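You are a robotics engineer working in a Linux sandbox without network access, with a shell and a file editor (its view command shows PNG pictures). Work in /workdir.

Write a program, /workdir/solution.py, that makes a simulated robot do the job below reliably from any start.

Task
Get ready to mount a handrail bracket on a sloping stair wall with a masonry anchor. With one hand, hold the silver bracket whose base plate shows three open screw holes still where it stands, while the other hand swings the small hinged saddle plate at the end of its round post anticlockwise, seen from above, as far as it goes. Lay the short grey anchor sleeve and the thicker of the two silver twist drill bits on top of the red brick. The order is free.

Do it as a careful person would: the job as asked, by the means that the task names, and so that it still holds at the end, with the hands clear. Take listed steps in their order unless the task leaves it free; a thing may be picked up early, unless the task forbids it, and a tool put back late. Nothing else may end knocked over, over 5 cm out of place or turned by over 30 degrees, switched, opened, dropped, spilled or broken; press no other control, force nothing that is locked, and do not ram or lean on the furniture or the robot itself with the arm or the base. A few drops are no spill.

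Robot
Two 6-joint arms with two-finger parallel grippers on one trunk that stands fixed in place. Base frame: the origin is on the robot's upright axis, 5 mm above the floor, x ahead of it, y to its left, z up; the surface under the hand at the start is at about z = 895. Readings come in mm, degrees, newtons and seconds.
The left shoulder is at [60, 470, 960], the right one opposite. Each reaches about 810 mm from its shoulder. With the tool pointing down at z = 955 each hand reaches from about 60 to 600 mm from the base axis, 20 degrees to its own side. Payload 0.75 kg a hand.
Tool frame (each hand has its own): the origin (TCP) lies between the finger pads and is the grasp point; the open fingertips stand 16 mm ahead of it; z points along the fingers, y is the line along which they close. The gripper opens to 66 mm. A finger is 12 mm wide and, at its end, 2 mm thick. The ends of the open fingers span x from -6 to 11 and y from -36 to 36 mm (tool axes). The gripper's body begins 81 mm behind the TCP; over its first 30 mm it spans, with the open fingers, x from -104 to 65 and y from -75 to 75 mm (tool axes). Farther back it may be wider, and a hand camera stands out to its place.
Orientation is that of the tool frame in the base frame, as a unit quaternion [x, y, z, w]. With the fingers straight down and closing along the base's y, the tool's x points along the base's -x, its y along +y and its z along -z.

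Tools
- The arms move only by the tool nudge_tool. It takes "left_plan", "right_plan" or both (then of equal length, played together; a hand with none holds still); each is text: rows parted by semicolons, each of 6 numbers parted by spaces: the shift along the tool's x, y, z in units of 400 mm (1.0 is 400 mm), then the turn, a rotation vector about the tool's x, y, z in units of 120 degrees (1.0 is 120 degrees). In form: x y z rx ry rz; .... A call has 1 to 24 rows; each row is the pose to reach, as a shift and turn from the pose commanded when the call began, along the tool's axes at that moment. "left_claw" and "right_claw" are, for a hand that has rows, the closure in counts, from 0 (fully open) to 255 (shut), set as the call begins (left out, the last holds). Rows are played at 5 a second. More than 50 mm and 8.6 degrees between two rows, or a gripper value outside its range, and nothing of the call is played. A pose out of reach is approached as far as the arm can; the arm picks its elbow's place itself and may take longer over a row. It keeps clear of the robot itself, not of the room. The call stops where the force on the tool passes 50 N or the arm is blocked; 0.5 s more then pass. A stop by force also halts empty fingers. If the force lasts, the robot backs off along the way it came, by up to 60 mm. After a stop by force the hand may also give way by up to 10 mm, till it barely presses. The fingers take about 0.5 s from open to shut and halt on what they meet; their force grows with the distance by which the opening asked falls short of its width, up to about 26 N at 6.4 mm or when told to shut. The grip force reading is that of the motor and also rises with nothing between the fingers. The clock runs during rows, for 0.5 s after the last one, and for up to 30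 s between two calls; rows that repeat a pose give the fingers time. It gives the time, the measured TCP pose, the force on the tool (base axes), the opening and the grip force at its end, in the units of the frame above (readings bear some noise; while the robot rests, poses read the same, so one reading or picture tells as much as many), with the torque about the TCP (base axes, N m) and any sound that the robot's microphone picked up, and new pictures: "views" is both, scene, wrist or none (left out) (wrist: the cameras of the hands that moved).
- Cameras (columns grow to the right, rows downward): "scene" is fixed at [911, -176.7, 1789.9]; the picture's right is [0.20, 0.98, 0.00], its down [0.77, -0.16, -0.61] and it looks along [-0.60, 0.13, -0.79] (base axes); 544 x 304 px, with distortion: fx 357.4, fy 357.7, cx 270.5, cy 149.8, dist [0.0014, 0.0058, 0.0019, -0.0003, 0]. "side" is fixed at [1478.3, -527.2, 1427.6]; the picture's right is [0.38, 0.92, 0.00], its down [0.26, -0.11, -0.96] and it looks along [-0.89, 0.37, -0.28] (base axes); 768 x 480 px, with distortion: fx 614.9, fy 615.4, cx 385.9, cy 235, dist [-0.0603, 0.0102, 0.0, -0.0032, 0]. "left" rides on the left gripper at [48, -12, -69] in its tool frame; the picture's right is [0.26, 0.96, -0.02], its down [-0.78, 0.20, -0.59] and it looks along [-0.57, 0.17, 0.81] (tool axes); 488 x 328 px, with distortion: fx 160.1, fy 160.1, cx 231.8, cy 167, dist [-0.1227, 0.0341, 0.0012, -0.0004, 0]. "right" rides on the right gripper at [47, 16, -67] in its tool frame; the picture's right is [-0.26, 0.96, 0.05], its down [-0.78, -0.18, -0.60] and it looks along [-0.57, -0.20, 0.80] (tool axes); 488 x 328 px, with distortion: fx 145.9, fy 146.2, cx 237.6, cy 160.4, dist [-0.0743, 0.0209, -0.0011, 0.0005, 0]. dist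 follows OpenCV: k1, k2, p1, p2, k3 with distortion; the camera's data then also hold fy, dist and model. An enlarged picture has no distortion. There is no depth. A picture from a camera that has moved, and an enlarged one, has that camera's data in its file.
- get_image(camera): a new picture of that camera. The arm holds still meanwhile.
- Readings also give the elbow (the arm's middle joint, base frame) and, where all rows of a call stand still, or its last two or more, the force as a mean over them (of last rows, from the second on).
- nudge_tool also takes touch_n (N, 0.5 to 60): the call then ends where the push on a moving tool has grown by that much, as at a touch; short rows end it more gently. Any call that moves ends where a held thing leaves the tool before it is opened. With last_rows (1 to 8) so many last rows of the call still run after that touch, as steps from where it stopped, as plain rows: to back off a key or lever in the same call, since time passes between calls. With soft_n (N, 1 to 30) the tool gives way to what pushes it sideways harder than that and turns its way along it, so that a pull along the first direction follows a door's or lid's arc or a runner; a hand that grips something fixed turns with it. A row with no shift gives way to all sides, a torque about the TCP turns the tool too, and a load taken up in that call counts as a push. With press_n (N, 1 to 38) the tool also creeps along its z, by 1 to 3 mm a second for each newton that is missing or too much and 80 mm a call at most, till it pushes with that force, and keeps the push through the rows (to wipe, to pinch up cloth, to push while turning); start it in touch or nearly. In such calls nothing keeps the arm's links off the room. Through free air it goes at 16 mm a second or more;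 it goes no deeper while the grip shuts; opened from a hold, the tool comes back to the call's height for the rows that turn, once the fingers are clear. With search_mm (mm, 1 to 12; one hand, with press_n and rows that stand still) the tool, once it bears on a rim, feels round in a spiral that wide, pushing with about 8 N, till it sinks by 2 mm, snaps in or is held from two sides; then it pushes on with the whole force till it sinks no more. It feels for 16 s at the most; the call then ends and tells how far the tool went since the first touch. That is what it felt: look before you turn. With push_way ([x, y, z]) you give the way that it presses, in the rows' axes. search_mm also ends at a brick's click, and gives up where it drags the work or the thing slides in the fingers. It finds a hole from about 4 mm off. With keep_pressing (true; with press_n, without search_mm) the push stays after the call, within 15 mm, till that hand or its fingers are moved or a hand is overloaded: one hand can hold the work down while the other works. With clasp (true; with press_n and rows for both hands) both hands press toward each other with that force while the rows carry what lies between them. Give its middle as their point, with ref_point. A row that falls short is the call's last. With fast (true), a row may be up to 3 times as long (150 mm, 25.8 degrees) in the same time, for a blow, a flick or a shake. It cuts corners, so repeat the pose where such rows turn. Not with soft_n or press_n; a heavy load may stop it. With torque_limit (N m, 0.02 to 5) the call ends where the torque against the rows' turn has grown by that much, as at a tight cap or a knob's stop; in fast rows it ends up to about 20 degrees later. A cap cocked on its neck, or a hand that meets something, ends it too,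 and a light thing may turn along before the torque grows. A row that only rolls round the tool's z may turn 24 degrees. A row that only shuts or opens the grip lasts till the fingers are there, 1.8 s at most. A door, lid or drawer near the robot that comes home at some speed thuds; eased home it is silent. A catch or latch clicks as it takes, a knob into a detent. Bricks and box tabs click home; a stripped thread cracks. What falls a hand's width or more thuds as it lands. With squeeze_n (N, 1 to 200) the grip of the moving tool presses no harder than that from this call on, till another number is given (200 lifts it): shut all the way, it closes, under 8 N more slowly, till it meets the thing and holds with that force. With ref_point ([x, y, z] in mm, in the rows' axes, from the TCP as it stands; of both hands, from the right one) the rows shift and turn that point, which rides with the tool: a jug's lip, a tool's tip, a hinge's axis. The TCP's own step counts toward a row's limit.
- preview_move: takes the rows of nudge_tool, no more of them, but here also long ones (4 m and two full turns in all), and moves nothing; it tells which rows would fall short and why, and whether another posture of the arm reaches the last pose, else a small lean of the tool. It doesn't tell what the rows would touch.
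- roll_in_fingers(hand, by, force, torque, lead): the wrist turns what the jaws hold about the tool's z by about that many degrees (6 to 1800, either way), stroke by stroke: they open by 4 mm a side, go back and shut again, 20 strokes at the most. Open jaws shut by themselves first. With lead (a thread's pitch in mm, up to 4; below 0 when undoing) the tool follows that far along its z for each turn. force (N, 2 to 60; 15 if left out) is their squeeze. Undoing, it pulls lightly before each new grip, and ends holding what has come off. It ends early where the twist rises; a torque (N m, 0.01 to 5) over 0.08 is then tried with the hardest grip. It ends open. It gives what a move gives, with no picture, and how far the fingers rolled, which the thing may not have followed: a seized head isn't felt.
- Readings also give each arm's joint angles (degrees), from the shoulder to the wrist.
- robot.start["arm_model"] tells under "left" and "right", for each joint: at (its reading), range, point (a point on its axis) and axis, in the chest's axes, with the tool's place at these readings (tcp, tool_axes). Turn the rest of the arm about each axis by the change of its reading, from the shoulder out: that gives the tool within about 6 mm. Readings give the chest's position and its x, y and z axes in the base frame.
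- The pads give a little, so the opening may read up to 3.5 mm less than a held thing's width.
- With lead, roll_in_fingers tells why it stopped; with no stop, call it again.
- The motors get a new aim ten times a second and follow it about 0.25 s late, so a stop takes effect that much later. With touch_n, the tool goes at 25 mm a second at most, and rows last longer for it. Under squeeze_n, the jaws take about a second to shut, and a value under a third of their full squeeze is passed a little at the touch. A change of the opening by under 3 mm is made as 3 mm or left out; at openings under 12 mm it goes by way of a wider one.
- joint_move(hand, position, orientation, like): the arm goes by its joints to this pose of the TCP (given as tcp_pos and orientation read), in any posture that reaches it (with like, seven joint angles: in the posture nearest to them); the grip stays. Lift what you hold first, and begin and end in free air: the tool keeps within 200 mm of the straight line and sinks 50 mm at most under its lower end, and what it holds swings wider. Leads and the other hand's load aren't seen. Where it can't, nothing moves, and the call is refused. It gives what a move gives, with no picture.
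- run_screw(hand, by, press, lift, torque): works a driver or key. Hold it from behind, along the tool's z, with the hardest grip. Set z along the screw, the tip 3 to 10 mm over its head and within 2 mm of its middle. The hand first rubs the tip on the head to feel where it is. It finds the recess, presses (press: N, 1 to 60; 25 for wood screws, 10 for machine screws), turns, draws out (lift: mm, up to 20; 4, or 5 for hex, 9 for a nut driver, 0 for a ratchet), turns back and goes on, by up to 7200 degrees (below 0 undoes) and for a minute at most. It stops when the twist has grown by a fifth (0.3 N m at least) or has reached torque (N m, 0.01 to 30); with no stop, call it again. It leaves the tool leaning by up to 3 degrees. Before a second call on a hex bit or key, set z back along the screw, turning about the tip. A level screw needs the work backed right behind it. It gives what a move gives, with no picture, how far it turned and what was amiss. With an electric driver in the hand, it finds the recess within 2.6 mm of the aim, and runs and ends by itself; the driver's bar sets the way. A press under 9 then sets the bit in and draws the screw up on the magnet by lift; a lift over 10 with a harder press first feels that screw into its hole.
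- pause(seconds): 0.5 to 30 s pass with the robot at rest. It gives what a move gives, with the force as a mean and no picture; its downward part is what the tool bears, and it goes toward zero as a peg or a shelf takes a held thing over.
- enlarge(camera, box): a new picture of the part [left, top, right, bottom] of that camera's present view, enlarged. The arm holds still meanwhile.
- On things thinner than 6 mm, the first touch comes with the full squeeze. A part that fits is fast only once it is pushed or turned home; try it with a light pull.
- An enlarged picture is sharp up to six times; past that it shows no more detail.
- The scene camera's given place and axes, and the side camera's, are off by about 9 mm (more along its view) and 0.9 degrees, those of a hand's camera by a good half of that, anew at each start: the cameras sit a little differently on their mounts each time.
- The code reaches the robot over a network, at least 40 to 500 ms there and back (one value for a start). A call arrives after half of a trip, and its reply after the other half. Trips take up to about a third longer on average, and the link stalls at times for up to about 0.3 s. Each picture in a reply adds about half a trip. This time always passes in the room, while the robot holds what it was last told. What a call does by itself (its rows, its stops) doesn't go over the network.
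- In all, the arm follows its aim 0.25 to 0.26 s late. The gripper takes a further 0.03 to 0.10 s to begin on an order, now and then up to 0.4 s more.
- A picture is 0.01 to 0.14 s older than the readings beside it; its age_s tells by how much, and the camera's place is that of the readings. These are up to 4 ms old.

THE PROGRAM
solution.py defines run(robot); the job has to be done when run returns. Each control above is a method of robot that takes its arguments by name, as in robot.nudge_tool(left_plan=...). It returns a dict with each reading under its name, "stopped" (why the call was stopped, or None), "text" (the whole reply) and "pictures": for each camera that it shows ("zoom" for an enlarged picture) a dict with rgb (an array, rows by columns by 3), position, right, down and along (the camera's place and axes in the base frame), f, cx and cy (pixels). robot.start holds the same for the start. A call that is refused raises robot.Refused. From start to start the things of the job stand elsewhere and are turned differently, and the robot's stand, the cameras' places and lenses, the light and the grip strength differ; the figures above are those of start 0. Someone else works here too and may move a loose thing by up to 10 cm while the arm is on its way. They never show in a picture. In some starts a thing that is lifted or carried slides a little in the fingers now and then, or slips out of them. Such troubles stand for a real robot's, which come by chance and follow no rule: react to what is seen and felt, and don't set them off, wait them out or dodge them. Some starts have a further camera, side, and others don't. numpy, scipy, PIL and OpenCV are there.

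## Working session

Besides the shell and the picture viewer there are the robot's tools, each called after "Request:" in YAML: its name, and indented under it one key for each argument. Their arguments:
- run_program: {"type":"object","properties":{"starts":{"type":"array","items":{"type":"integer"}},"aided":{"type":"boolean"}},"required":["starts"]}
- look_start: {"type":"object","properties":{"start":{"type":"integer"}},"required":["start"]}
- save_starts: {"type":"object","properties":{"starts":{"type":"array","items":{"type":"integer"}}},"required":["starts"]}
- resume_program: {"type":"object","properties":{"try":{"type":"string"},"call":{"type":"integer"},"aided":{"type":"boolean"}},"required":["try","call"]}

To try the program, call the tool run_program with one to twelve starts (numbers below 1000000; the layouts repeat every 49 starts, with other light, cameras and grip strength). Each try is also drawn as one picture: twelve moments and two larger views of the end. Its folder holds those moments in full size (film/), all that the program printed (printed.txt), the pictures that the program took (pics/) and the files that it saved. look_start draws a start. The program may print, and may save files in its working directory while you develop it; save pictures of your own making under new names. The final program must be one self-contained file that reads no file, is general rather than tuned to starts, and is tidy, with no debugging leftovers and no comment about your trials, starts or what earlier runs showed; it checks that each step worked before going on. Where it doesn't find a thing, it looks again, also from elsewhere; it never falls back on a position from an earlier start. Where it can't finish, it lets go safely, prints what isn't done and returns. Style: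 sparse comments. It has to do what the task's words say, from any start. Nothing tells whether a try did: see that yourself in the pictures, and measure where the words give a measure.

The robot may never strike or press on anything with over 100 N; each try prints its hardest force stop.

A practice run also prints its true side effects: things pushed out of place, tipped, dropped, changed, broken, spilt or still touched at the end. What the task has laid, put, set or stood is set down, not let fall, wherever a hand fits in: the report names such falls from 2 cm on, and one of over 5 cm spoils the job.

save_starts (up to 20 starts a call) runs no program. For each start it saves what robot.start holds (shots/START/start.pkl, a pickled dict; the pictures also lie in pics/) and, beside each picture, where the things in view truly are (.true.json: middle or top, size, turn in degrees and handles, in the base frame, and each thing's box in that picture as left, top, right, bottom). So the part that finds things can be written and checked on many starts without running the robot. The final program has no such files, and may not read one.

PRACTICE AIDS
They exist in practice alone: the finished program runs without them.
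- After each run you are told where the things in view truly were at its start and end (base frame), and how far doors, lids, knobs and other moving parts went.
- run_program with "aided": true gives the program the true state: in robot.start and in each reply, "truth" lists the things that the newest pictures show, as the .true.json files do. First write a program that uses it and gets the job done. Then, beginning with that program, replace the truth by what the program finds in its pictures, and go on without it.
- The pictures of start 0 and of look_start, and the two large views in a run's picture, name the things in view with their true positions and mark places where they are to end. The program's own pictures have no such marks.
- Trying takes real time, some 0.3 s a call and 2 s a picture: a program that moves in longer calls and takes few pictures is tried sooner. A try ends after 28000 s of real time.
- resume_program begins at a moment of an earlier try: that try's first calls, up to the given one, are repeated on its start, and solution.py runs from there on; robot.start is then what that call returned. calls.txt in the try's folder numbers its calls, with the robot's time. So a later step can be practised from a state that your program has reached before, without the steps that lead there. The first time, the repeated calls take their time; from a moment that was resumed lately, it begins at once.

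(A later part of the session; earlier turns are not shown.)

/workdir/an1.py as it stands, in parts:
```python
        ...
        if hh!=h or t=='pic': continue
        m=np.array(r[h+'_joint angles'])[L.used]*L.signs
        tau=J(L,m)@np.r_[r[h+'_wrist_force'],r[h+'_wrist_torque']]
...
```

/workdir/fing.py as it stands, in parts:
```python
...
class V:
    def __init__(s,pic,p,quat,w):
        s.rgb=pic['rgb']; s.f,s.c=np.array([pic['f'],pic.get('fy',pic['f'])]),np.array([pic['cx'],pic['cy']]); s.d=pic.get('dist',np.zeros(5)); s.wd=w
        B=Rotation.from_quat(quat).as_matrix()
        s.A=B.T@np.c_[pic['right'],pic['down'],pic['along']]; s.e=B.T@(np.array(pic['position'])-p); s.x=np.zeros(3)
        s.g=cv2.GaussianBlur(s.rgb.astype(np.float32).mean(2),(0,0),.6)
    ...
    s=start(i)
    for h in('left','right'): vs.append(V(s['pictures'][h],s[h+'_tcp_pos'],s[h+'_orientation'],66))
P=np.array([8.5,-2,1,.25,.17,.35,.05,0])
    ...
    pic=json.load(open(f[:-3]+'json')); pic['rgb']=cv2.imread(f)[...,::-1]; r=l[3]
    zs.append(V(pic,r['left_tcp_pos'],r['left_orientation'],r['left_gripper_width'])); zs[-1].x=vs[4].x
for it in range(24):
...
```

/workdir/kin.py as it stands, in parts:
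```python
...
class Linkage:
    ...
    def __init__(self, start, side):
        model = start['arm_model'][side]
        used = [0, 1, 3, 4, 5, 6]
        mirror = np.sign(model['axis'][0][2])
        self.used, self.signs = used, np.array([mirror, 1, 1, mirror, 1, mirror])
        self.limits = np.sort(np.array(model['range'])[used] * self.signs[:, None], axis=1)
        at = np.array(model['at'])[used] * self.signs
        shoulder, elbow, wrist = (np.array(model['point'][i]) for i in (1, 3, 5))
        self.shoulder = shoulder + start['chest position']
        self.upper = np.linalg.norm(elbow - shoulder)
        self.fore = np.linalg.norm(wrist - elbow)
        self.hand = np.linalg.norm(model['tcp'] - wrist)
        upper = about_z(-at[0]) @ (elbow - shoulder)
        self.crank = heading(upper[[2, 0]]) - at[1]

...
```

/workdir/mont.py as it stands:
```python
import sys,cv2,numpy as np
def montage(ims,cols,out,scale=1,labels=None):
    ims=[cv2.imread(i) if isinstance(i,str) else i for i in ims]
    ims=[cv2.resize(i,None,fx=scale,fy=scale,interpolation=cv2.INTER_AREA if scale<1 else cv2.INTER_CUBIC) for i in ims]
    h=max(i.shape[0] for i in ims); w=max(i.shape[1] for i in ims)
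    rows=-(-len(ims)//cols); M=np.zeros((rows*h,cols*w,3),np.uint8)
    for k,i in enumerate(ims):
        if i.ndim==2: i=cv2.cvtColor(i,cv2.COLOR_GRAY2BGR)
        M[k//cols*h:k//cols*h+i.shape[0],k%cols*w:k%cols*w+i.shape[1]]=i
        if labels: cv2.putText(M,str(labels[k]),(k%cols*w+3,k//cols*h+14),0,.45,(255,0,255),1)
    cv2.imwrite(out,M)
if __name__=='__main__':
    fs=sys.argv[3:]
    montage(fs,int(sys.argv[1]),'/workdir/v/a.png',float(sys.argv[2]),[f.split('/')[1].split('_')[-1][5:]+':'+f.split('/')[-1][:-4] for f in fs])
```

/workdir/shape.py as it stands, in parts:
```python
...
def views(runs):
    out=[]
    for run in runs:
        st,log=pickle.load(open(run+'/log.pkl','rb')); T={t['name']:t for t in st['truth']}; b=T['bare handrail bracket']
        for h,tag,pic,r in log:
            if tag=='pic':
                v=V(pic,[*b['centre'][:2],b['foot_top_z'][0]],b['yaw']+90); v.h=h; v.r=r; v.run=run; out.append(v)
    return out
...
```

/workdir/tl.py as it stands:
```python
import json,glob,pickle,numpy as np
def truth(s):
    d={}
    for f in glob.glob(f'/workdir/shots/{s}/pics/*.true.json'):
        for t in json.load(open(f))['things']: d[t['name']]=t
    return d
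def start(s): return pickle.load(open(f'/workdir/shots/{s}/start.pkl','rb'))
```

View /workdir/v/a.png

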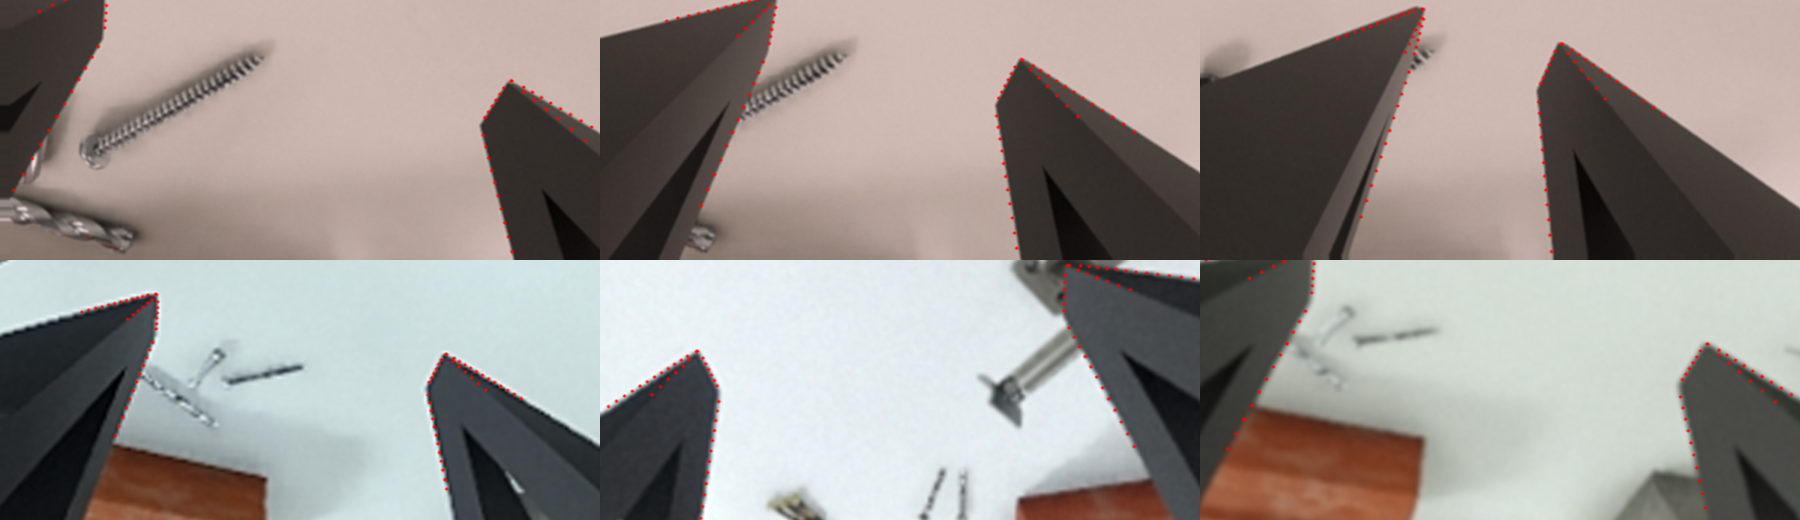

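```bash
cd /workdir
cat > p1_geo.py <<'E'
"""Swing the handrail bracket's saddle to its stop, then lay the anchor sleeve and the thick bit on the brick.

Lengths are in mm, angles in degrees. Things are found by fitting their outlines to the edges in a picture.
"""
from dataclasses import dataclass, replace
from functools import lru_cache
from itertools import product

import cv2
import numpy as np
from scipy.spatial import ConvexHull
from scipy.spatial.transform import Rotation

X, Y, Z = np.eye(3)


class Trouble(Exception):
    pass


class Lost(Trouble):
    pass


# Geometry

def turn(vector):
    return Rotation.from_rotvec(vector, degrees=True).as_matrix()


def turn_of(matrix):
    return Rotation.from_matrix(matrix).as_rotvec(degrees=True)


def about_z(angle):
    c, s = np.cos(np.radians(angle)), np.sin(np.radians(angle))
    return np.array([[c, -s, 0], [s, c, 0], [0, 0, 1]])


def about_y(angle):
    c, s = np.cos(np.radians(angle)), np.sin(np.radians(angle))
    return np.array([[c, 0, s], [0, 1, 0], [-s, 0, c]])


def heading(v):
    return np.degrees(np.arctan2(v[1], v[0]))


def size(v):
    return float(np.linalg.norm(v))


def unit(v):
    return v / np.maximum(np.linalg.norm(v, axis=-1, keepdims=True), 1e-9)


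class Pose:
    def __init__(self, place=(0, 0, 0), axes=np.eye(3)):
        self.place, self.axes = np.array(place, float), axes

    @staticmethod
    def putting(point, place, axes):
        """The pose with these axes that has its own point at place."""
        return Pose(place - axes @ point, axes)

    def __call__(self, points):
        return np.asarray(points) @ self.axes.T + self.place

    def __matmul__(self, other):
        return Pose(self(other.place), self.axes @ other.axes)

    def local(self, points):
        return (points - self.place) @ self.axes

    def inverse(self):
        return Pose(-self.place @ self.axes, self.axes.T)

    def moved(self, shift):
        return Pose(self.place + shift, self.axes)

    def level(self):
        return Pose(self.place, about_z(heading(self.axes[:, 0])))


class Solid:
    """The convex hull of some corners."""

    def __init__(self, corners):
        self.corners = np.array(corners, float)
        hull = ConvexHull(self.corners)
        self.planes = np.unique(hull.equations.round(5), axis=0)
        blends = np.array([b for b in product(range(5), repeat=3) if sum(b) == 4]) / 4
        self.skin = np.unique((blends @ self.corners[hull.simplices]).reshape(-1, 3).round(1), axis=0)

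    def heights(self, points):
        return points @ self.planes[:, :3].T + self.planes[:, 3]

    def gap(self, points):
        return self.heights(points).max(-1).min()

    def hides(self, points, eye, margin=0.0):
        start = self.heights(points) - margin
        rise = self.heights(eye) - margin - start
        crossing = -start / np.where(rise == 0, 1e-9, rise)
        entry = np.where(rise < 0, crossing, 0).max(-1)
        leave = np.where(rise >= 0, crossing, 1).min(-1)
        return np.maximum(entry, 0) < np.minimum(leave, 1)


def box(xs, ys, zs):
    return Solid(list(product(xs, ys, zs)))


def line(a, b, count):
    a, b = np.array(a, float), np.array(b, float)
    return a + np.outer((np.arange(count) + 0.5) / count, b - a), np.tile(unit(b - a), (count, 1))


def arc(centre, first, second, angles):
    c, s = np.cos(np.radians(angles))[:, None], np.sin(np.radians(angles))[:, None]
    return centre + c * first + s * second, unit(c * second - s * first)


def join(curves):
    """Points, tangents and part names of (name, curve) pairs."""
    return (np.vstack([c[0] for _, c in curves]), np.vstack([c[1] for _, c in curves]),
            np.concatenate([[name] * len(c[0]) for name, c in curves]))


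def cylinder_outline(centre, length, radius, eye, count):
    """The outline of a cylinder that lies along x."""
    across = (eye - centre) * [0, 1, 1]
    front = unit(across)
    flank = np.cross(front, X)
    ahead = min(radius / max(size(across), 1e-6), 0.9)
    curves = []
    for s in (-1, 1):
        rim = centre + radius * (ahead * front + s * np.sqrt(1 - ahead ** 2) * flank)
        curves.append(('side', line(rim - (length / 2 - 1) * X, rim + (length / 2 - 1) * X, count)))
    for s in (-1, 1):
        facing = s * (eye - centre)[0] > length / 2
        bulge = -front if facing else front
        curves.append(('end', arc(centre + s * length / 2 * X, 0.9 * radius * bulge, 0.9 * radius * flank,
                                  np.linspace(-45, 45, 4))))
    return curves


# The hand, in its tool frame

FULL_OPENING = 66.0
TIP = np.array([3.2, 0, 16])
LENS = np.array([49, 0, -67])
DOWN = np.diag([1.0, -1, -1])
HAND_BODY = [box((-38, 38), (-76, 76), (-118, -81)), box((-45, 45), (-45, 45), (-235, -118)),
             box((-112, -38), (-30, 30), (-155, -81)), box((30, 68), (-32, 32), (-105, -55))]


@lru_cache(maxsize=None)
def fingers(opening):
    sections = [(16, (-1.8, 8.2), (0, 1.2)), (-36, (-20, 19), (4.5, 24)), (-81, (-20, 19), (4.5, 24))]
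    return [Solid([(x, s * (opening / 2 + y), z) for z, xs, ys in sections for x in xs for y in ys])
            for s in (-1, 1)]


def hand_solids(opening):
    return fingers(round(opening)) + HAND_BODY


def skin_of(solids):
    return np.vstack([solid.skin for solid in solids])


def clearance(pose, solids, other_pose, others):
    theirs = pose.local(other_pose(skin_of(others)))
    ours = other_pose.local(pose(skin_of(solids)))
    return min([solid.gap(theirs) for solid in solids] + [other.gap(ours) for other in others])


E
cat > p2_see.py <<'E'
# Pictures

class View:
    def __init__(self, picture, shift=0.0, blockers=()):
        self.rgb = picture['rgb'].astype(np.float32)
        self.eye = np.array(picture['position']) + shift
        self.axes = np.column_stack([picture['right'], picture['down'], picture['along']])
        self.focal = picture['f']
        self.centre = np.array([picture['cx'], picture['cy']])
        self.bend = picture.get('dist', [0, 0])[:2]
        self.shape = np.array(self.rgb.shape[1::-1])
        self.blockers = list(blockers)
        grey = cv2.GaussianBlur(self.rgb.mean(2), (0, 0), 0.8)
        self.grey = grey * 200 / max(np.percentile(grey, 90), 40)
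        self.slope = np.dstack([cv2.Sobel(self.grey, -1, 1, 0), cv2.Sobel(self.grey, -1, 0, 1)]) / 8
        self.fields = {}

    def project(self, points):
        local = (points - self.eye) @ self.axes
        flat = local[..., :2] / np.maximum(local[..., 2:], 1.0)
        if any(self.bend):
            r2 = np.minimum((flat ** 2).sum(-1, keepdims=True), 4)
            flat = flat * (1 + self.bend[0] * r2 + self.bend[1] * r2 ** 2)
        return flat * self.focal + self.centre

    def scale(self, point):
        return self.focal / max((point - self.eye) @ self.axes[:, 2], 30)

    def normals(self, points, tangents):
        along = unit(self.project(points + 0.1 * tangents) - self.project(points))
        return along[:, ::-1] * [-1, 1]

    def shows(self, points):
        pixels = self.project(points)
        shown = ((pixels > 1) & (pixels < self.shape - 2)).all(-1)
        for pose, solids, margin in self.blockers:
            local, eye = pose.local(points), pose.local(self.eye)
            for solid in solids:
                shown &= ~solid.hides(local, eye, margin)
        return shown

    def field(self, blur):
        """Edge directions as doubled angles, of length near 1 where an edge is clear."""
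        step = max(round(3 * np.log2(blur)), -1)
        if step not in self.fields:
            blur = 2 ** (step / 3)
            gx, gy = cv2.split(self.slope)
            a, b, energy = (cv2.GaussianBlur(m, (0, 0), blur) for m in (gx * gx - gy * gy, 2 * gx * gy, gx * gx + gy * gy))
            self.fields[step] = np.dstack([a, b]) / (energy + 9 / max(blur, 1) ** 0.5)[..., None]
        return self.fields[step]

    def agreement(self, points, tangents, shifts, blur):
        """How well an edge runs along each outline point, for each shift of the outline: -1 to 1."""
        nx, ny = self.normals(points, tangents).T
        seen = sample(self.field(blur * self.scale(points.mean(0))), self.project(points + shifts[:, None]))
        return seen[..., 0] * (nx * nx - ny * ny) + seen[..., 1] * 2 * nx * ny

    def snap(self, points, tangents, reach):
        """The nearest strong edge across each outline point: pixels, normals and weights."""
        reach = max(reach * self.scale(points.mean(0)), 2)
        pixels, normals = self.project(points), self.normals(points, tangents)
        steps = np.linspace(-reach, reach, 41)
        slope = sample(self.slope, pixels[:, None] + normals[:, None] * steps[:, None])
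        across = np.abs((slope * normals[:, None]).sum(-1))
        strength = np.maximum(3 * across - 2 * np.linalg.norm(slope, axis=-1), 0)
        peaks = np.zeros_like(strength)
        peaks[:, 1:-1] = strength[:, 1:-1] * (across[:, 1:-1] >= np.maximum(across[:, 2:], across[:, :-2]))
        best = (np.sqrt(peaks) * np.exp(-0.6 * (steps / reach) ** 2)).argmax(1)
        weights = np.clip(peaks[np.arange(len(best)), best] / 4 - 0.25, 0, 1)
        return pixels + normals * steps[best, None], normals, weights


def sample(image, pixels):
    pixels = np.clip(pixels, -10, 10000).astype(np.float32)
    return cv2.remap(image, pixels, None, cv2.INTER_LINEAR, borderMode=cv2.BORDER_CONSTANT)


@dataclass
class Sighting:
    pose: Pose
    angle: float = 0.0
    score: float = 0.0


class Shape:
    """A thing whose outline can be found in a view. Its origin is on the surface under its middle."""
    name = ''
    middle = np.zeros(3)
    radius = 0.0
    solids = ()
    symmetry = 360
    grain = 3.0
    tries = 4
    least_score = 0.5

    def outline(self, eye, angle):
        raise NotImplementedError

    def bent(self, points, parts, angle):
        return points

    def likeness(self, view, sighting, agreement, parts):
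        return agreement.mean()

    def shown_outline(self, view, sighting):
        points, tangents, parts = self.outline(sighting.pose.local(view.eye), sighting.angle)
        shown = view.shows(sighting.pose(points))
        return points[shown], tangents[shown], parts[shown], shown.mean()

    def proposals(self, view, guess, reach, swing, rises):
        cells = int(np.ceil(reach * 5 / size(guess.pose.place - view.eye)))
        half = reach / cells
        ticks = np.linspace(-half, half, int(2 * half / self.grain) + 2)
        shifts = np.array(list(product(ticks, ticks, rises)))
        swing = min(swing, self.symmetry / 2)
        yaws = np.linspace(-swing, swing, 2 * int(np.radians(swing) * self.radius / self.grain / 1.6 + 0.5) + 1)
        found = []
        centres = (2 * np.arange(cells) + 1) * half - reach
        for dx, dy, yaw in product(centres, centres, yaws):
            pose = Pose(guess.pose.place + [dx, dy, 0], about_z(yaw) @ guess.pose.axes)
            scores = self.rough_scores(view, replace(guess, pose=pose), shifts)
            found.append(replace(guess, pose=pose.moved(shifts[scores.argmax()]), score=scores.max()))
        kept = []
        ends = np.array([X, -X]) * self.radius
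        for one in sorted(found, key=lambda s: -s.score):
            if all(size(one.pose(ends) - other.pose(ends)) > 4 * self.grain for other in kept):
                kept.append(one)
            if len(kept) == self.tries * min(cells, 3):
                break
        return kept

    def rough_scores(self, view, sighting, shifts):
        pose = sighting.pose
        points, tangents, _ = self.outline(pose.local(view.eye), sighting.angle)
        return view.agreement(pose(points[::2]), tangents[::2] @ pose.axes.T, shifts, 0.45 * self.grain).mean(1)

    def refine(self, view, sighting, prior, spread):
        """Gauss-Newton fit of pose and angle; spread tells how far each may be from the prior."""
        for reach in np.array([2, 1.3, 0.8, 0.5, 0.4]) * self.grain:
            points, tangents, parts, _ = self.shown_outline(view, sighting)
            if len(points) < 16:
                return replace(sighting, score=0.0)
            pose = sighting.pose
            scale = view.scale(pose(self.middle))
            pixels, normals, weights = view.snap(pose(points), tangents @ pose.axes.T, reach)
            noise = (0.3 * scale + 0.4) * np.sqrt(len(points) / 30)
            offset = np.r_[pose(self.middle) - prior.pose(self.middle), turn_of(pose.axes @ prior.pose.axes.T),
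                           sighting.angle - prior.angle]

            def changed(x):
                return Pose.putting(self.middle, pose(self.middle) + x[:3], turn(x[3:6]) @ pose.axes)

            def misses(x):
                return ((view.project(changed(x)(self.bent(points, parts, x[6]))) - pixels) * normals).sum(1)

            x = np.zeros(7)
            miss = misses(x)
            slopes = np.column_stack([misses(d) - miss for d in 0.1 * np.eye(7)]) / 0.1
            firm = 1 / np.square(spread)
            for _ in range(6):
                trust = weights / (1 + ((miss + slopes @ x) / max(0.3 * reach * scale, 0.7)) ** 2) / noise ** 2
                x = -np.linalg.solve((slopes.T * trust) @ slopes + np.diag(firm), slopes.T @ (trust * miss) + firm * offset)
            sighting = Sighting(changed(x), sighting.angle + x[6])
        return self.judged(view, sighting)

    def judged(self, view, sighting):
        points, tangents, parts, share = self.shown_outline(view, sighting)
        if len(points) < 16:
            return replace(sighting, score=0.0)
        pose = sighting.pose
        agreement = view.agreement(pose(points), tangents @ pose.axes.T, np.zeros((1, 3)), 0.15 * self.grain)[0]
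        return replace(sighting, score=self.likeness(view, sighting, agreement, parts) * min(1, share / 0.5))

    def find(self, view, guess, reach, swing, height, tilt):
        """The best sighting within reach and swing of the guess, given the doubt in its height and tilt."""
        rises = (0,) if height < 6 else (-height, 0, height)
        spread = np.array([200, 200, height, tilt, tilt, 400, 30])
        fits = [self.refine(view, one, replace(one, pose=one.pose.moved((guess.pose.place - one.pose.place) * Z)), spread)
                for one in self.proposals(view, guess, reach, swing, rises)]
        return max(fits, key=lambda s: s.score)


class Fingertips(Shape):
    name = 'fingertips'
    middle = TIP
    radius = 45
    grain = 1.2

    def outline(self, eye, angle):
        curves = []
        for s in (-1, 1):
            edges = [((7.2, 0, 16), (-0.8, 0, 16), 8), ((-2.15, 0.09, 15), (-9.5, 2, -6), 14),
                     ((8.4, 1.45, 15), (11.8, 8.95, -2), 14)]
            for a, b, count in edges:
                a, b = ((np.array(p) + Y * FULL_OPENING / 2) * [1, s, 1] for p in (a, b))
                curves.append(('finger', line(a, b, count)))
        return join(curves)

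    def lens_error(self, view, tool):
        """How far the hand's camera is from its stated place, in tool axes, or None."""
        across, along = np.arange(-14, 14.1, 1.0), np.arange(-30, 30.1, 2.0)
        shifts = np.array(list(product(across, across, along))) @ view.axes.T
        guess = Sighting(tool.moved(shifts[self.rough_scores(view, Sighting(tool), shifts).argmax()]))
        seen = self.refine(view, guess, guess, np.array([50, 50, 50, 0.01, 0.01, 0.01, 1]))
        return -tool.local(seen.pose.place) if seen.score > self.least_score else None


class Bracket(Shape):
    """x runs along the post to the saddle; the angle is the saddle's, anticlockwise."""
    name = 'bracket'
    middle = np.array([10.0, 0, 40])
    radius = 70
    pivot = np.array([61.0, 0, 66])
    stop = 40.0
    post = Solid([(x, 8 * np.cos(a), 66 + 8 * np.sin(a)) for x in (-18, 55) for a in np.arange(12) * np.pi / 6])
    upright = box((-17, 6), (-6, 6), (6, 60))
    plate = box((-55, 20.3), (-23.6, 23.6), (0, 6.4))
    hinge = box((55, 65), (-5, 5), (60, 72))
    solids = [post, upright, plate, box((55, 78), (-17, 17), (51, 81))]

    def saddle(self, angle):
        return Pose(self.pivot, about_z(angle))

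    def bent(self, points, parts, angle):
        return np.where((parts == 'saddle')[:, None], self.saddle(angle)(points - self.pivot), points)

    def outline(self, eye, angle):
        curves = cylinder_outline(np.array([18.5, 0, 66]), 73, 8, eye, 20)
        for s in (-1, 1):
            z = 6.4 * (s * eye[1] < 23.6)
            curves.append(('plate', line((-50, s * 23.6, z), (15.3, s * 23.6, z), 16)))
        for x, far in ((-55, eye[0] > -55), (20.3, eye[0] < 20.3)):
            curves.append(('plate', line((x, -18.6, 6.4 * far), (x, 18.6, 6.4 * far), 12)))
        for x, y in ((7.7, 16.2), (7.7, -16.2), (-43.3, 0)):
            curves.append(('hole', arc(np.array([x, y, 6.4]), 6.1 * X, 6.1 * Y, np.arange(0, 360, 36))))
        saddle = self.saddle(angle)
        for s in (-1, 1):
            for points, tangents in (line((9.5, -12.5, s * 14.8), (9.5, 12.5, s * 14.8), 12),
                                     arc(np.array([24, s * 13.3, 0]), -20.7 * X, 20.7 * Z, np.linspace(-40, 40, 8))):
                curves.append(('saddle', (saddle(points), tangents @ saddle.axes.T)))
        points, tangents, parts = join(curves)
        lifted = points + 3 * unit(eye - points)
        hidden = np.any([solid.hides(lifted, eye, -0.7) for solid in (self.post, self.upright, self.hinge)], axis=0)
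        ray = saddle.local(lifted[:, None] + unit(eye - points)[:, None] * np.arange(0, 130, 1.5)[:, None])
        on_sheet = np.abs(np.hypot(ray[..., 0] - 24, ray[..., 2]) - 20.7) < 1
        hidden |= (on_sheet & (np.abs(ray[..., 1]) < 12.5) & (ray[..., 0] < 9)).any(1)
        return points[~hidden], tangents[~hidden], parts[~hidden]

    def likeness(self, view, sighting, agreement, parts):
        holes = agreement[parts == 'hole']
        covered = len(holes) >= 10 and holes.mean() < 0.25
        return agreement.mean() * (0.5 if covered else 1)


class Brick(Shape):
    name = 'brick'
    height = 65.0
    middle = np.array([0, 0, 40.0])
    radius = 125
    solids = [box((-107, 107), (-51, 51), (0, height))]
    symmetry = 180
    grain = 6.0

    def outline(self, eye, angle):
        half = np.array([107, 51, self.height / 2])
        centre = half * Z
        curves = []
        for k, a, b in product(range(3), (-1, 1), (-1, 1)):
            along, first, second = np.roll(np.eye(3), -k, 0) * [[1], [a], [b]]
            facing = [(eye - centre - n * half) @ n > 0 for n in (first, second)]
            if facing[0] != facing[1]:
                middle, reach = centre + (first + second) * half, along * (half - 4)
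                curves.append(('edge', line(middle - reach, middle + reach, int(half[k] / 3.5))))
        return join(curves)

    @staticmethod
    def redness(view):
        """The view with brick red turned white and all else black."""
        bright = view.grey >= np.percentile(view.grey, 85)
        r, g, b = cv2.split(cv2.GaussianBlur(view.rgb, (0, 0), 1) / np.median(view.rgb[bright], axis=0))
        red = np.clip(((r - np.maximum(g, b)) / (r + 0.08) - 0.14) / 0.14, 0, 1)
        return view.repainted(red * 200)

    def rough_scores(self, view, sighting, shifts):
        points = sighting.pose(self.outline(sighting.pose.local(view.eye), 0)[0][::2])
        inner = points + 0.15 * (points.mean(0) - points)
        filled = sample(view.grey, view.project(inner + shifts[:, None])).mean(1) / 200
        return super().rough_scores(view, sighting, shifts) + 0.5 * filled

    def likeness(self, view, sighting, agreement, parts):
        top = sighting.pose(list(product(np.linspace(-95, 95, 12), np.linspace(-40, 40, 6), [self.height])))
        top = top[view.shows(top)]
        if len(top) < 10:
            return 0.0
        return agreement.mean() * min(1, sample(view.grey, view.project(top)[None]).mean() / 170)

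    def find(self, view, *args):
        return super().find(self.redness(view), *args)


class Rod(Shape):
    """A round metal thing that lies along x."""
    symmetry = 180
    grain = 1.6

    def __init__(self, name, length, width):
        self.name, self.length, self.width = name, length, width
        self.middle, self.radius = Z * width / 2, length / 2

    def outline(self, eye, angle):
        return join(cylinder_outline(self.middle, self.length, self.width / 2, eye, int(8 + self.length / 5)))


FINGERTIPS, BRACKET, BRICK = Fingertips(), Bracket(), Brick()
SLEEVE, BIT = Rod('anchor sleeve', 38, 9.3), Rod('thick drill bit', 102, 8)


E
python3 - <<'E'
s=open('/workdir/p2_see.py').read()
s=s.replace('''        grey = cv2.GaussianBlur(self.rgb.mean(2), (0, 0), 0.8)
        self.grey = grey * 200 / max(np.percentile(grey, 90), 40)
        self.slope = np.dstack([cv2.Sobel(self.grey, -1, 1, 0), cv2.Sobel(self.grey, -1, 0, 1)]) / 8
        self.fields = {}
''','''        grey = self.rgb.mean(2)
        self.paint(grey * 200 / max(np.percentile(grey, 90), 40))

    def paint(self, grey):
        self.grey = cv2.GaussianBlur(grey.astype(np.float32), (0, 0), 0.8)
        self.slope = np.dstack([cv2.Sobel(self.grey, -1, 1, 0), cv2.Sobel(self.grey, -1, 0, 1)]) / 8
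        self.fields = {}

    def repainted(self, grey):
        other = copy(self)
        other.paint(grey)
        return other
''')
open('/workdir/p2_see.py','w').write(s)
s=open('/workdir/p1_geo.py').read()
s=s.replace("from dataclasses","from copy import copy\nfrom dataclasses")
open('/workdir/p1_geo.py','w').write(s)
E
cat > p3_arm.py <<'E'
# The robot

class Linkage:
    """Waist, shoulder, elbow and a spherical wrist, for either arm in the right arm's signs."""
    used = [0, 1, 3, 4, 5, 6]
    straightest = 34

    def __init__(self, start, side):
        model = start['arm_model'][side]
        mirror = np.sign(model['axis'][0][2])
        self.signs = np.array([mirror, 1, 1, mirror, 1, mirror])
        self.low, self.high = np.sort(np.array(model['range'])[self.used] * self.signs[:, None], axis=1).T
        self.low[2] = self.straightest
        at = np.array(model['at'])[self.used] * self.signs
        shoulder, elbow, wrist = (np.array(model['point'][i]) for i in (1, 3, 5))
        self.shoulder = shoulder + start['chest position']
        self.upper, self.fore, self.hand = size(elbow - shoulder), size(wrist - elbow), size(model['tcp'] - wrist)
        self.crank = heading((about_z(-at[0]) @ (elbow - shoulder))[[2, 0]]) - at[1]

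    def forward(self, q):
        waist = about_z(q[0])
        fore = waist @ about_y(q[1] + q[2])
        axes = fore @ about_z(q[3]) @ about_y(q[4]) @ about_z(q[5])
        elbow = self.shoulder + self.upper * (waist @ about_y(q[1] + self.crank))[:, 2]
        return Pose(elbow + self.fore * fore[:, 2] + self.hand * axes[:, 2], axes)

    def inverse(self, pose):
        wrist = pose(-self.hand * Z) - self.shoulder
        cosine = (wrist @ wrist - self.upper ** 2 - self.fore ** 2) / (2 * self.upper * self.fore)
        if abs(cosine) >= 1:
            return None
        bend = np.arccos(cosine)
        upper = heading([wrist[2], size(wrist[:2])]) - heading([self.upper + self.fore * cosine, self.fore * np.sin(bend)])
        q = [heading(wrist), upper - self.crank, np.degrees(bend) + self.crank]
        m = (about_z(q[0]) @ about_y(q[1] + q[2])).T @ pose.axes
        q = np.array(q + [heading(m[:2, 2]), heading([m[2, 2], size(m[:2, 2])]), heading([-m[2, 0], m[2, 1]])])
        return q if ((q >= self.low) & (q <= self.high)).all() else None

    def strain(self, pose):
        """A cost that grows towards the joints' ends and the straight wrist; infinite out of reach."""
        q = self.inverse(pose)
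        if q is None:
            return np.inf
        room = np.r_[np.minimum(q - self.low, self.high - q) - 5, q[4] - 15, (115 - abs(q[3])) / 2]
        return np.inf if room.min() < 0 else float((np.maximum(1 - room / 18, 0) ** 2).sum())

    def jacobian(self, q, point):
        here = self.forward(q)
        steps = [self.forward(q + d) for d in 0.01 * np.eye(6)]
        return np.column_stack([np.r_[s(point) - here(point), turn_of(s.axes @ here.axes.T)] for s in steps]) / 0.01


class Arm:
    # How far a joint's aim must swing over before the joint follows a reversal.
    play = np.array([0.25, 1.5, 0.45, 0.15, 0.3, 0.15])

    def __init__(self, cell, side):
        self.cell, self.side = cell, side
        self.linkage = Linkage(cell.robot.start, side)
        picture = cell.robot.start['pictures'][side]
        self.camera = View(picture)
        self.mount = self.pose.inverse() @ Pose(self.camera.eye, self.camera.axes)
        self.lens_error = None
        self.reset_aim()

    def reading(self, name):
        return self.cell.readings[f'{self.side}_{name}']

    @property
    def pose(self):
        return Pose(self.reading('tcp_pos'), Rotation.from_quat(self.reading('orientation')).as_matrix())

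    @property
    def joints(self):
        return np.array(self.reading('joint angles'))[self.linkage.used] * self.linkage.signs

    @property
    def opening(self):
        return self.reading('gripper_width')

    def reset_aim(self):
        self.aim, self.way = self.joints, np.zeros(6)

    def send(self, aims, **options):
        for first in range(0, len(aims), 24):
            chunk = aims[first:first + 24]
            origin = self.linkage.forward(self.aim).inverse()
            steps = [origin @ self.linkage.forward(q) for q in chunk]
            plan = ';'.join(' '.join(f'{v:.6f}' for v in np.r_[s.place / 400, turn_of(s.axes) / 120]) for s in steps)
            reply = self.cell.robot.nudge_tool(**{f'{self.side}_plan': plan}, **options)
            self.cell.readings.update(reply)
            self.aim = chunk[-1]
            if reply['stopped'] or 'out of reach' in reply['text']:
                self.reset_aim()
                raise Trouble(f"the {self.side} arm fell short: {reply['stopped'] or 'out of reach'}")

    def turn_joints(self, changes):
        """Play a row for each change of the joints, taking up their play where they reverse."""
        aims = [self.aim]
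        for change in changes:
            way = np.where(np.abs(change) > 0.05, np.sign(change), self.way)
            aims.append(aims[-1] + change + self.play * (way - self.way) / 2)
            self.way = way
        self.send(aims[1:])

    def path(self, start, goal, pace):
        """Joint angles along the fingertips' straight way between two poses, or None."""
        first, last = self.linkage.inverse(start), self.linkage.inverse(goal)
        if last is None:
            return None
        first = self.joints if first is None else first
        rows = int(max(size(goal(TIP) - start(TIP)) / pace, size((last - first)[3:]) / 5.5)) + 1
        path = [first]
        for share in np.arange(1, rows + 1) / rows:
            axes = self.linkage.forward(first + share * (last - first)).axes
            q = self.linkage.inverse(Pose.putting(TIP, start(TIP) + share * (goal(TIP) - start(TIP)), axes))
            if q is None or np.abs(q - path[-1]).max() > 25:
                return None
            path.append(q)
        return np.array(path)

    def go(self, goal, pace=25.0):
        path = self.path(self.pose, goal, pace)
        if path is None:
            raise Trouble(f'the {self.side} arm has no way to its goal')
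        self.turn_joints(np.vstack([np.diff(path, axis=0), np.zeros(6)]))

    def edge(self, shift, axes, point=TIP):
        """One small step of a point of the hand; the other joints spare the stiff shoulder a reversal."""
        jacobian = self.linkage.jacobian(self.joints, point)
        twist = turn_of(axes @ self.pose.axes.T)
        weights = np.array([1, 1, 1, 0.6, 0.6, 0.6])
        wanted = np.r_[shift, twist * min(1, 3 / max(size(twist), 1e-6))] * weights
        for free in (np.ones(6), np.array([1, 0, 1, 1, 1, 1])):
            j = jacobian * weights[:, None] * free
            change = np.linalg.solve(j.T @ j + 0.03 * np.eye(6), j.T @ wanted)
            if change[1] * self.way[1] >= 0 or abs(change[1]) > 1.2:
                break
        self.turn_joints([change])

    def settle(self, goal, point=TIP, tolerance=1.2, rounds=5):
        for _ in range(rounds):
            miss = goal(point) - self.pose(point)
            twist = size(turn_of(goal.axes @ self.pose.axes.T))
            if size(miss) < tolerance and twist < 2:
                return
            if size(miss) > 12 or twist > 4:
                self.go(goal, 12)
            else:
                self.edge(0.85 * miss, goal.axes, point)

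    def grip(self, opening, rows=2, **options):
        claw = int(round(255 * (1 - opening / FULL_OPENING)))
        self.send([self.aim] * rows, **{f'{self.side}_claw': claw}, **options)


class Cell:
    """The robot with its latest readings and its cameras."""

    def __init__(self, robot):
        self.robot = robot
        self.readings = dict(robot.start)
        self.arms = [Arm(self, side) for side in ('left', 'right')]
        self.fixed = {name: View(picture) for name, picture in robot.start['pictures'].items() if name in ('scene', 'side')}
        self.shifts = {name: np.zeros(3) for name in self.fixed}

    def other(self, arm):
        return self.arms[arm is self.arms[0]]

    def enlarged(self, name, whole, points):
        """An enlarged picture of these points, or None if the camera doesn't face them."""
        pixels = whole.project(points)
        low, high = np.maximum(pixels.min(0), 0), np.minimum(pixels.max(0), whole.shape)
        if (high - low).min() < 16:
            return None
        return self.robot.enlarge(camera=name, box=[int(v) for v in (*low, *high)])['pictures']['zoom']

    def fixed_view(self, name, points):
        picture = self.enlarged(name, self.fixed[name], points - self.shifts[name])
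        blockers = [(arm.pose, hand_solids(arm.opening), 5) for arm in self.arms]
        return picture and View(picture, self.shifts[name], blockers)

    def hand_view(self, arm, points):
        whole, lens = copy(arm.camera), arm.pose @ arm.mount
        known = arm.lens_error is not None
        shift = arm.pose.axes @ arm.lens_error if known else 0.0
        whole.eye, whole.axes = lens.place + shift, lens.axes
        picture = self.enlarged(arm.side, whole, points)
        other = self.other(arm)
        blockers = [(arm.pose, fingers(round(arm.opening)), 1.0), (other.pose, hand_solids(other.opening), 4)]
        return picture and View(picture, shift, blockers if known else ())


def around(centre, radius, height=0.0):
    """Points on a level ring, and on its copies above and below."""
    ring = arc(centre, radius * X, radius * Y, np.arange(0, 360, 30))[0]
    return np.vstack([ring - height * Z, ring + height * Z])


E
cat p1_geo.py p2_see.py p3_arm.py > core.py
cat > t1.py <<'E'
import pickle,time
from core import *
from tl import *
from mont import montage
np.set_printoptions(precision=1,suppress=True,linewidth=200)
t=time.time(); errs={}
for i in range(39):
    s=start(i)
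    for h in('left','right'):
        tool=Pose(s[h+'_tcp_pos'],Rotation.from_quat(s[h+'_orientation']).as_matrix())
        errs[i,h]=FINGERTIPS.lens_error(View(s['pictures'][h]),tool)
print(time.time()-t,sum(e is None for e in errs.values()),errs[1,'left'],errs[2,'left'])
for n in(1,5):
    st,log=pickle.load(open(f'runs/005_start{n}/log.pkl','rb')); b={t['name']:t for t in st['truth']}['bare handrail bracket']
    g=Sighting(Pose([*b['centre'][:2],b['foot_top_z'][0]],about_z(b['yaw']+90)))
    for h,tag,pic,r in [l for l in log if l[1]=='pic'][::2]:
            tool=Pose(r[h+'_tcp_pos'],Rotation.from_quat(r[h+'_orientation']).as_matrix())
            v=View(pic,tool.axes@errs[n,h],[(tool,fingers(66),1)]); t=time.time()
            s=BRACKET.find(v,g,40,15,12,4)
            print(n,h,'%.2f %.1f %.1fs'%(s.score,s.angle,time.time()-t),g.pose(s.pose.local(tool(TIP)))-tool(TIP),turn_of(g.pose.axes@s.pose.axes.T))
E
python3 t1.py
```

```text
5.289429664611816 0 [ 14.6  -1.6 -14.3] [-2.5  3.6 14.6]
1 left 0.81 -2.1 0.1s [ 1.   5.3 -0.7] [-1.2 -0.   2.5]
1 left 0.78 -3.2 0.1s [ 1.6  4.8 -0.5] [-1.3 -0.5  2.2]
1 left 0.78 -0.7 0.1s [0.8 3.2 1.2] [-1.4  0.3  1.7]
1 left 0.84 -1.1 0.1s [0.4 5.2 1.5] [-0.7 -1.1  2.4]
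1 left 0.84 -0.7 0.1s [0.  2.1 1.1] [-0.7 -0.1  2.1]
1 right 0.81 -0.8 0.1s [ 0.6 -3.5  9.8] [ 2.4  1.6 -2.7]
1 right 0.79 -0.5 0.2s [-1.4 -4.1  2.2] [ 2.7  3.  -2. ]
1 right 0.83 0.0 0.2s [-1.3 -3.6  6.4] [ 2.8  2.  -2.2]
1 right 0.83 -0.5 0.2s [-1.9 -6.1  1.5] [ 2.8  2.3 -2.5]
5 left 0.81 7.8 0.1s [ 1.4  7.  -3.9] [-1.1  2.1  1.3]
5 left 0.81 -1.3 0.1s [ 0.   5.2 -1.6] [-0.6  1.5  1. ]
5 left 0.85 0.1 0.1s [1.5 5.7 0.2] [-1.2  2.8  1.5]
5 left 0.79 -3.7 0.1s [ 0.   5.5 -0.4] [-1.6  1.7  1.1]
5 left 0.85 0.3 0.1s [1.9 6.  0.3] [-1.1  2.2  1.4]
5 right 0.77 1.2 0.2s [-2.3  6.2  2.1] [-0.1 -0.6  1.2]
5 right 0.72 -0.9 0.2s [-1.8  5.2  0.1] [ 1.2 -2.1 -0.2]
5 right 0.72 -0.3 0.2s [-0.9  6.7  0.4] [ 0.4 -1.7 -0.4]
5 right 0.80 -0.1 0.2s [-5.8  9.3  3.8] [-0.1 -0.5  1.2]
```

```bash
cd /workdir && ls && wc -l p1_geo.py p2_see.py p3_arm.py
```

```text
an1.py
an2.py
core.py
fing.py
kin.py
mont.py
p1_geo.py
p2_see.py
p3_arm.py
pics
runs
shape.pkl
shape.py
shots
solution.py
start0
t1.py
tl.py
v
  179 p1_geo.py
  325 p2_see.py
  199 p3_arm.py
  703 total
```

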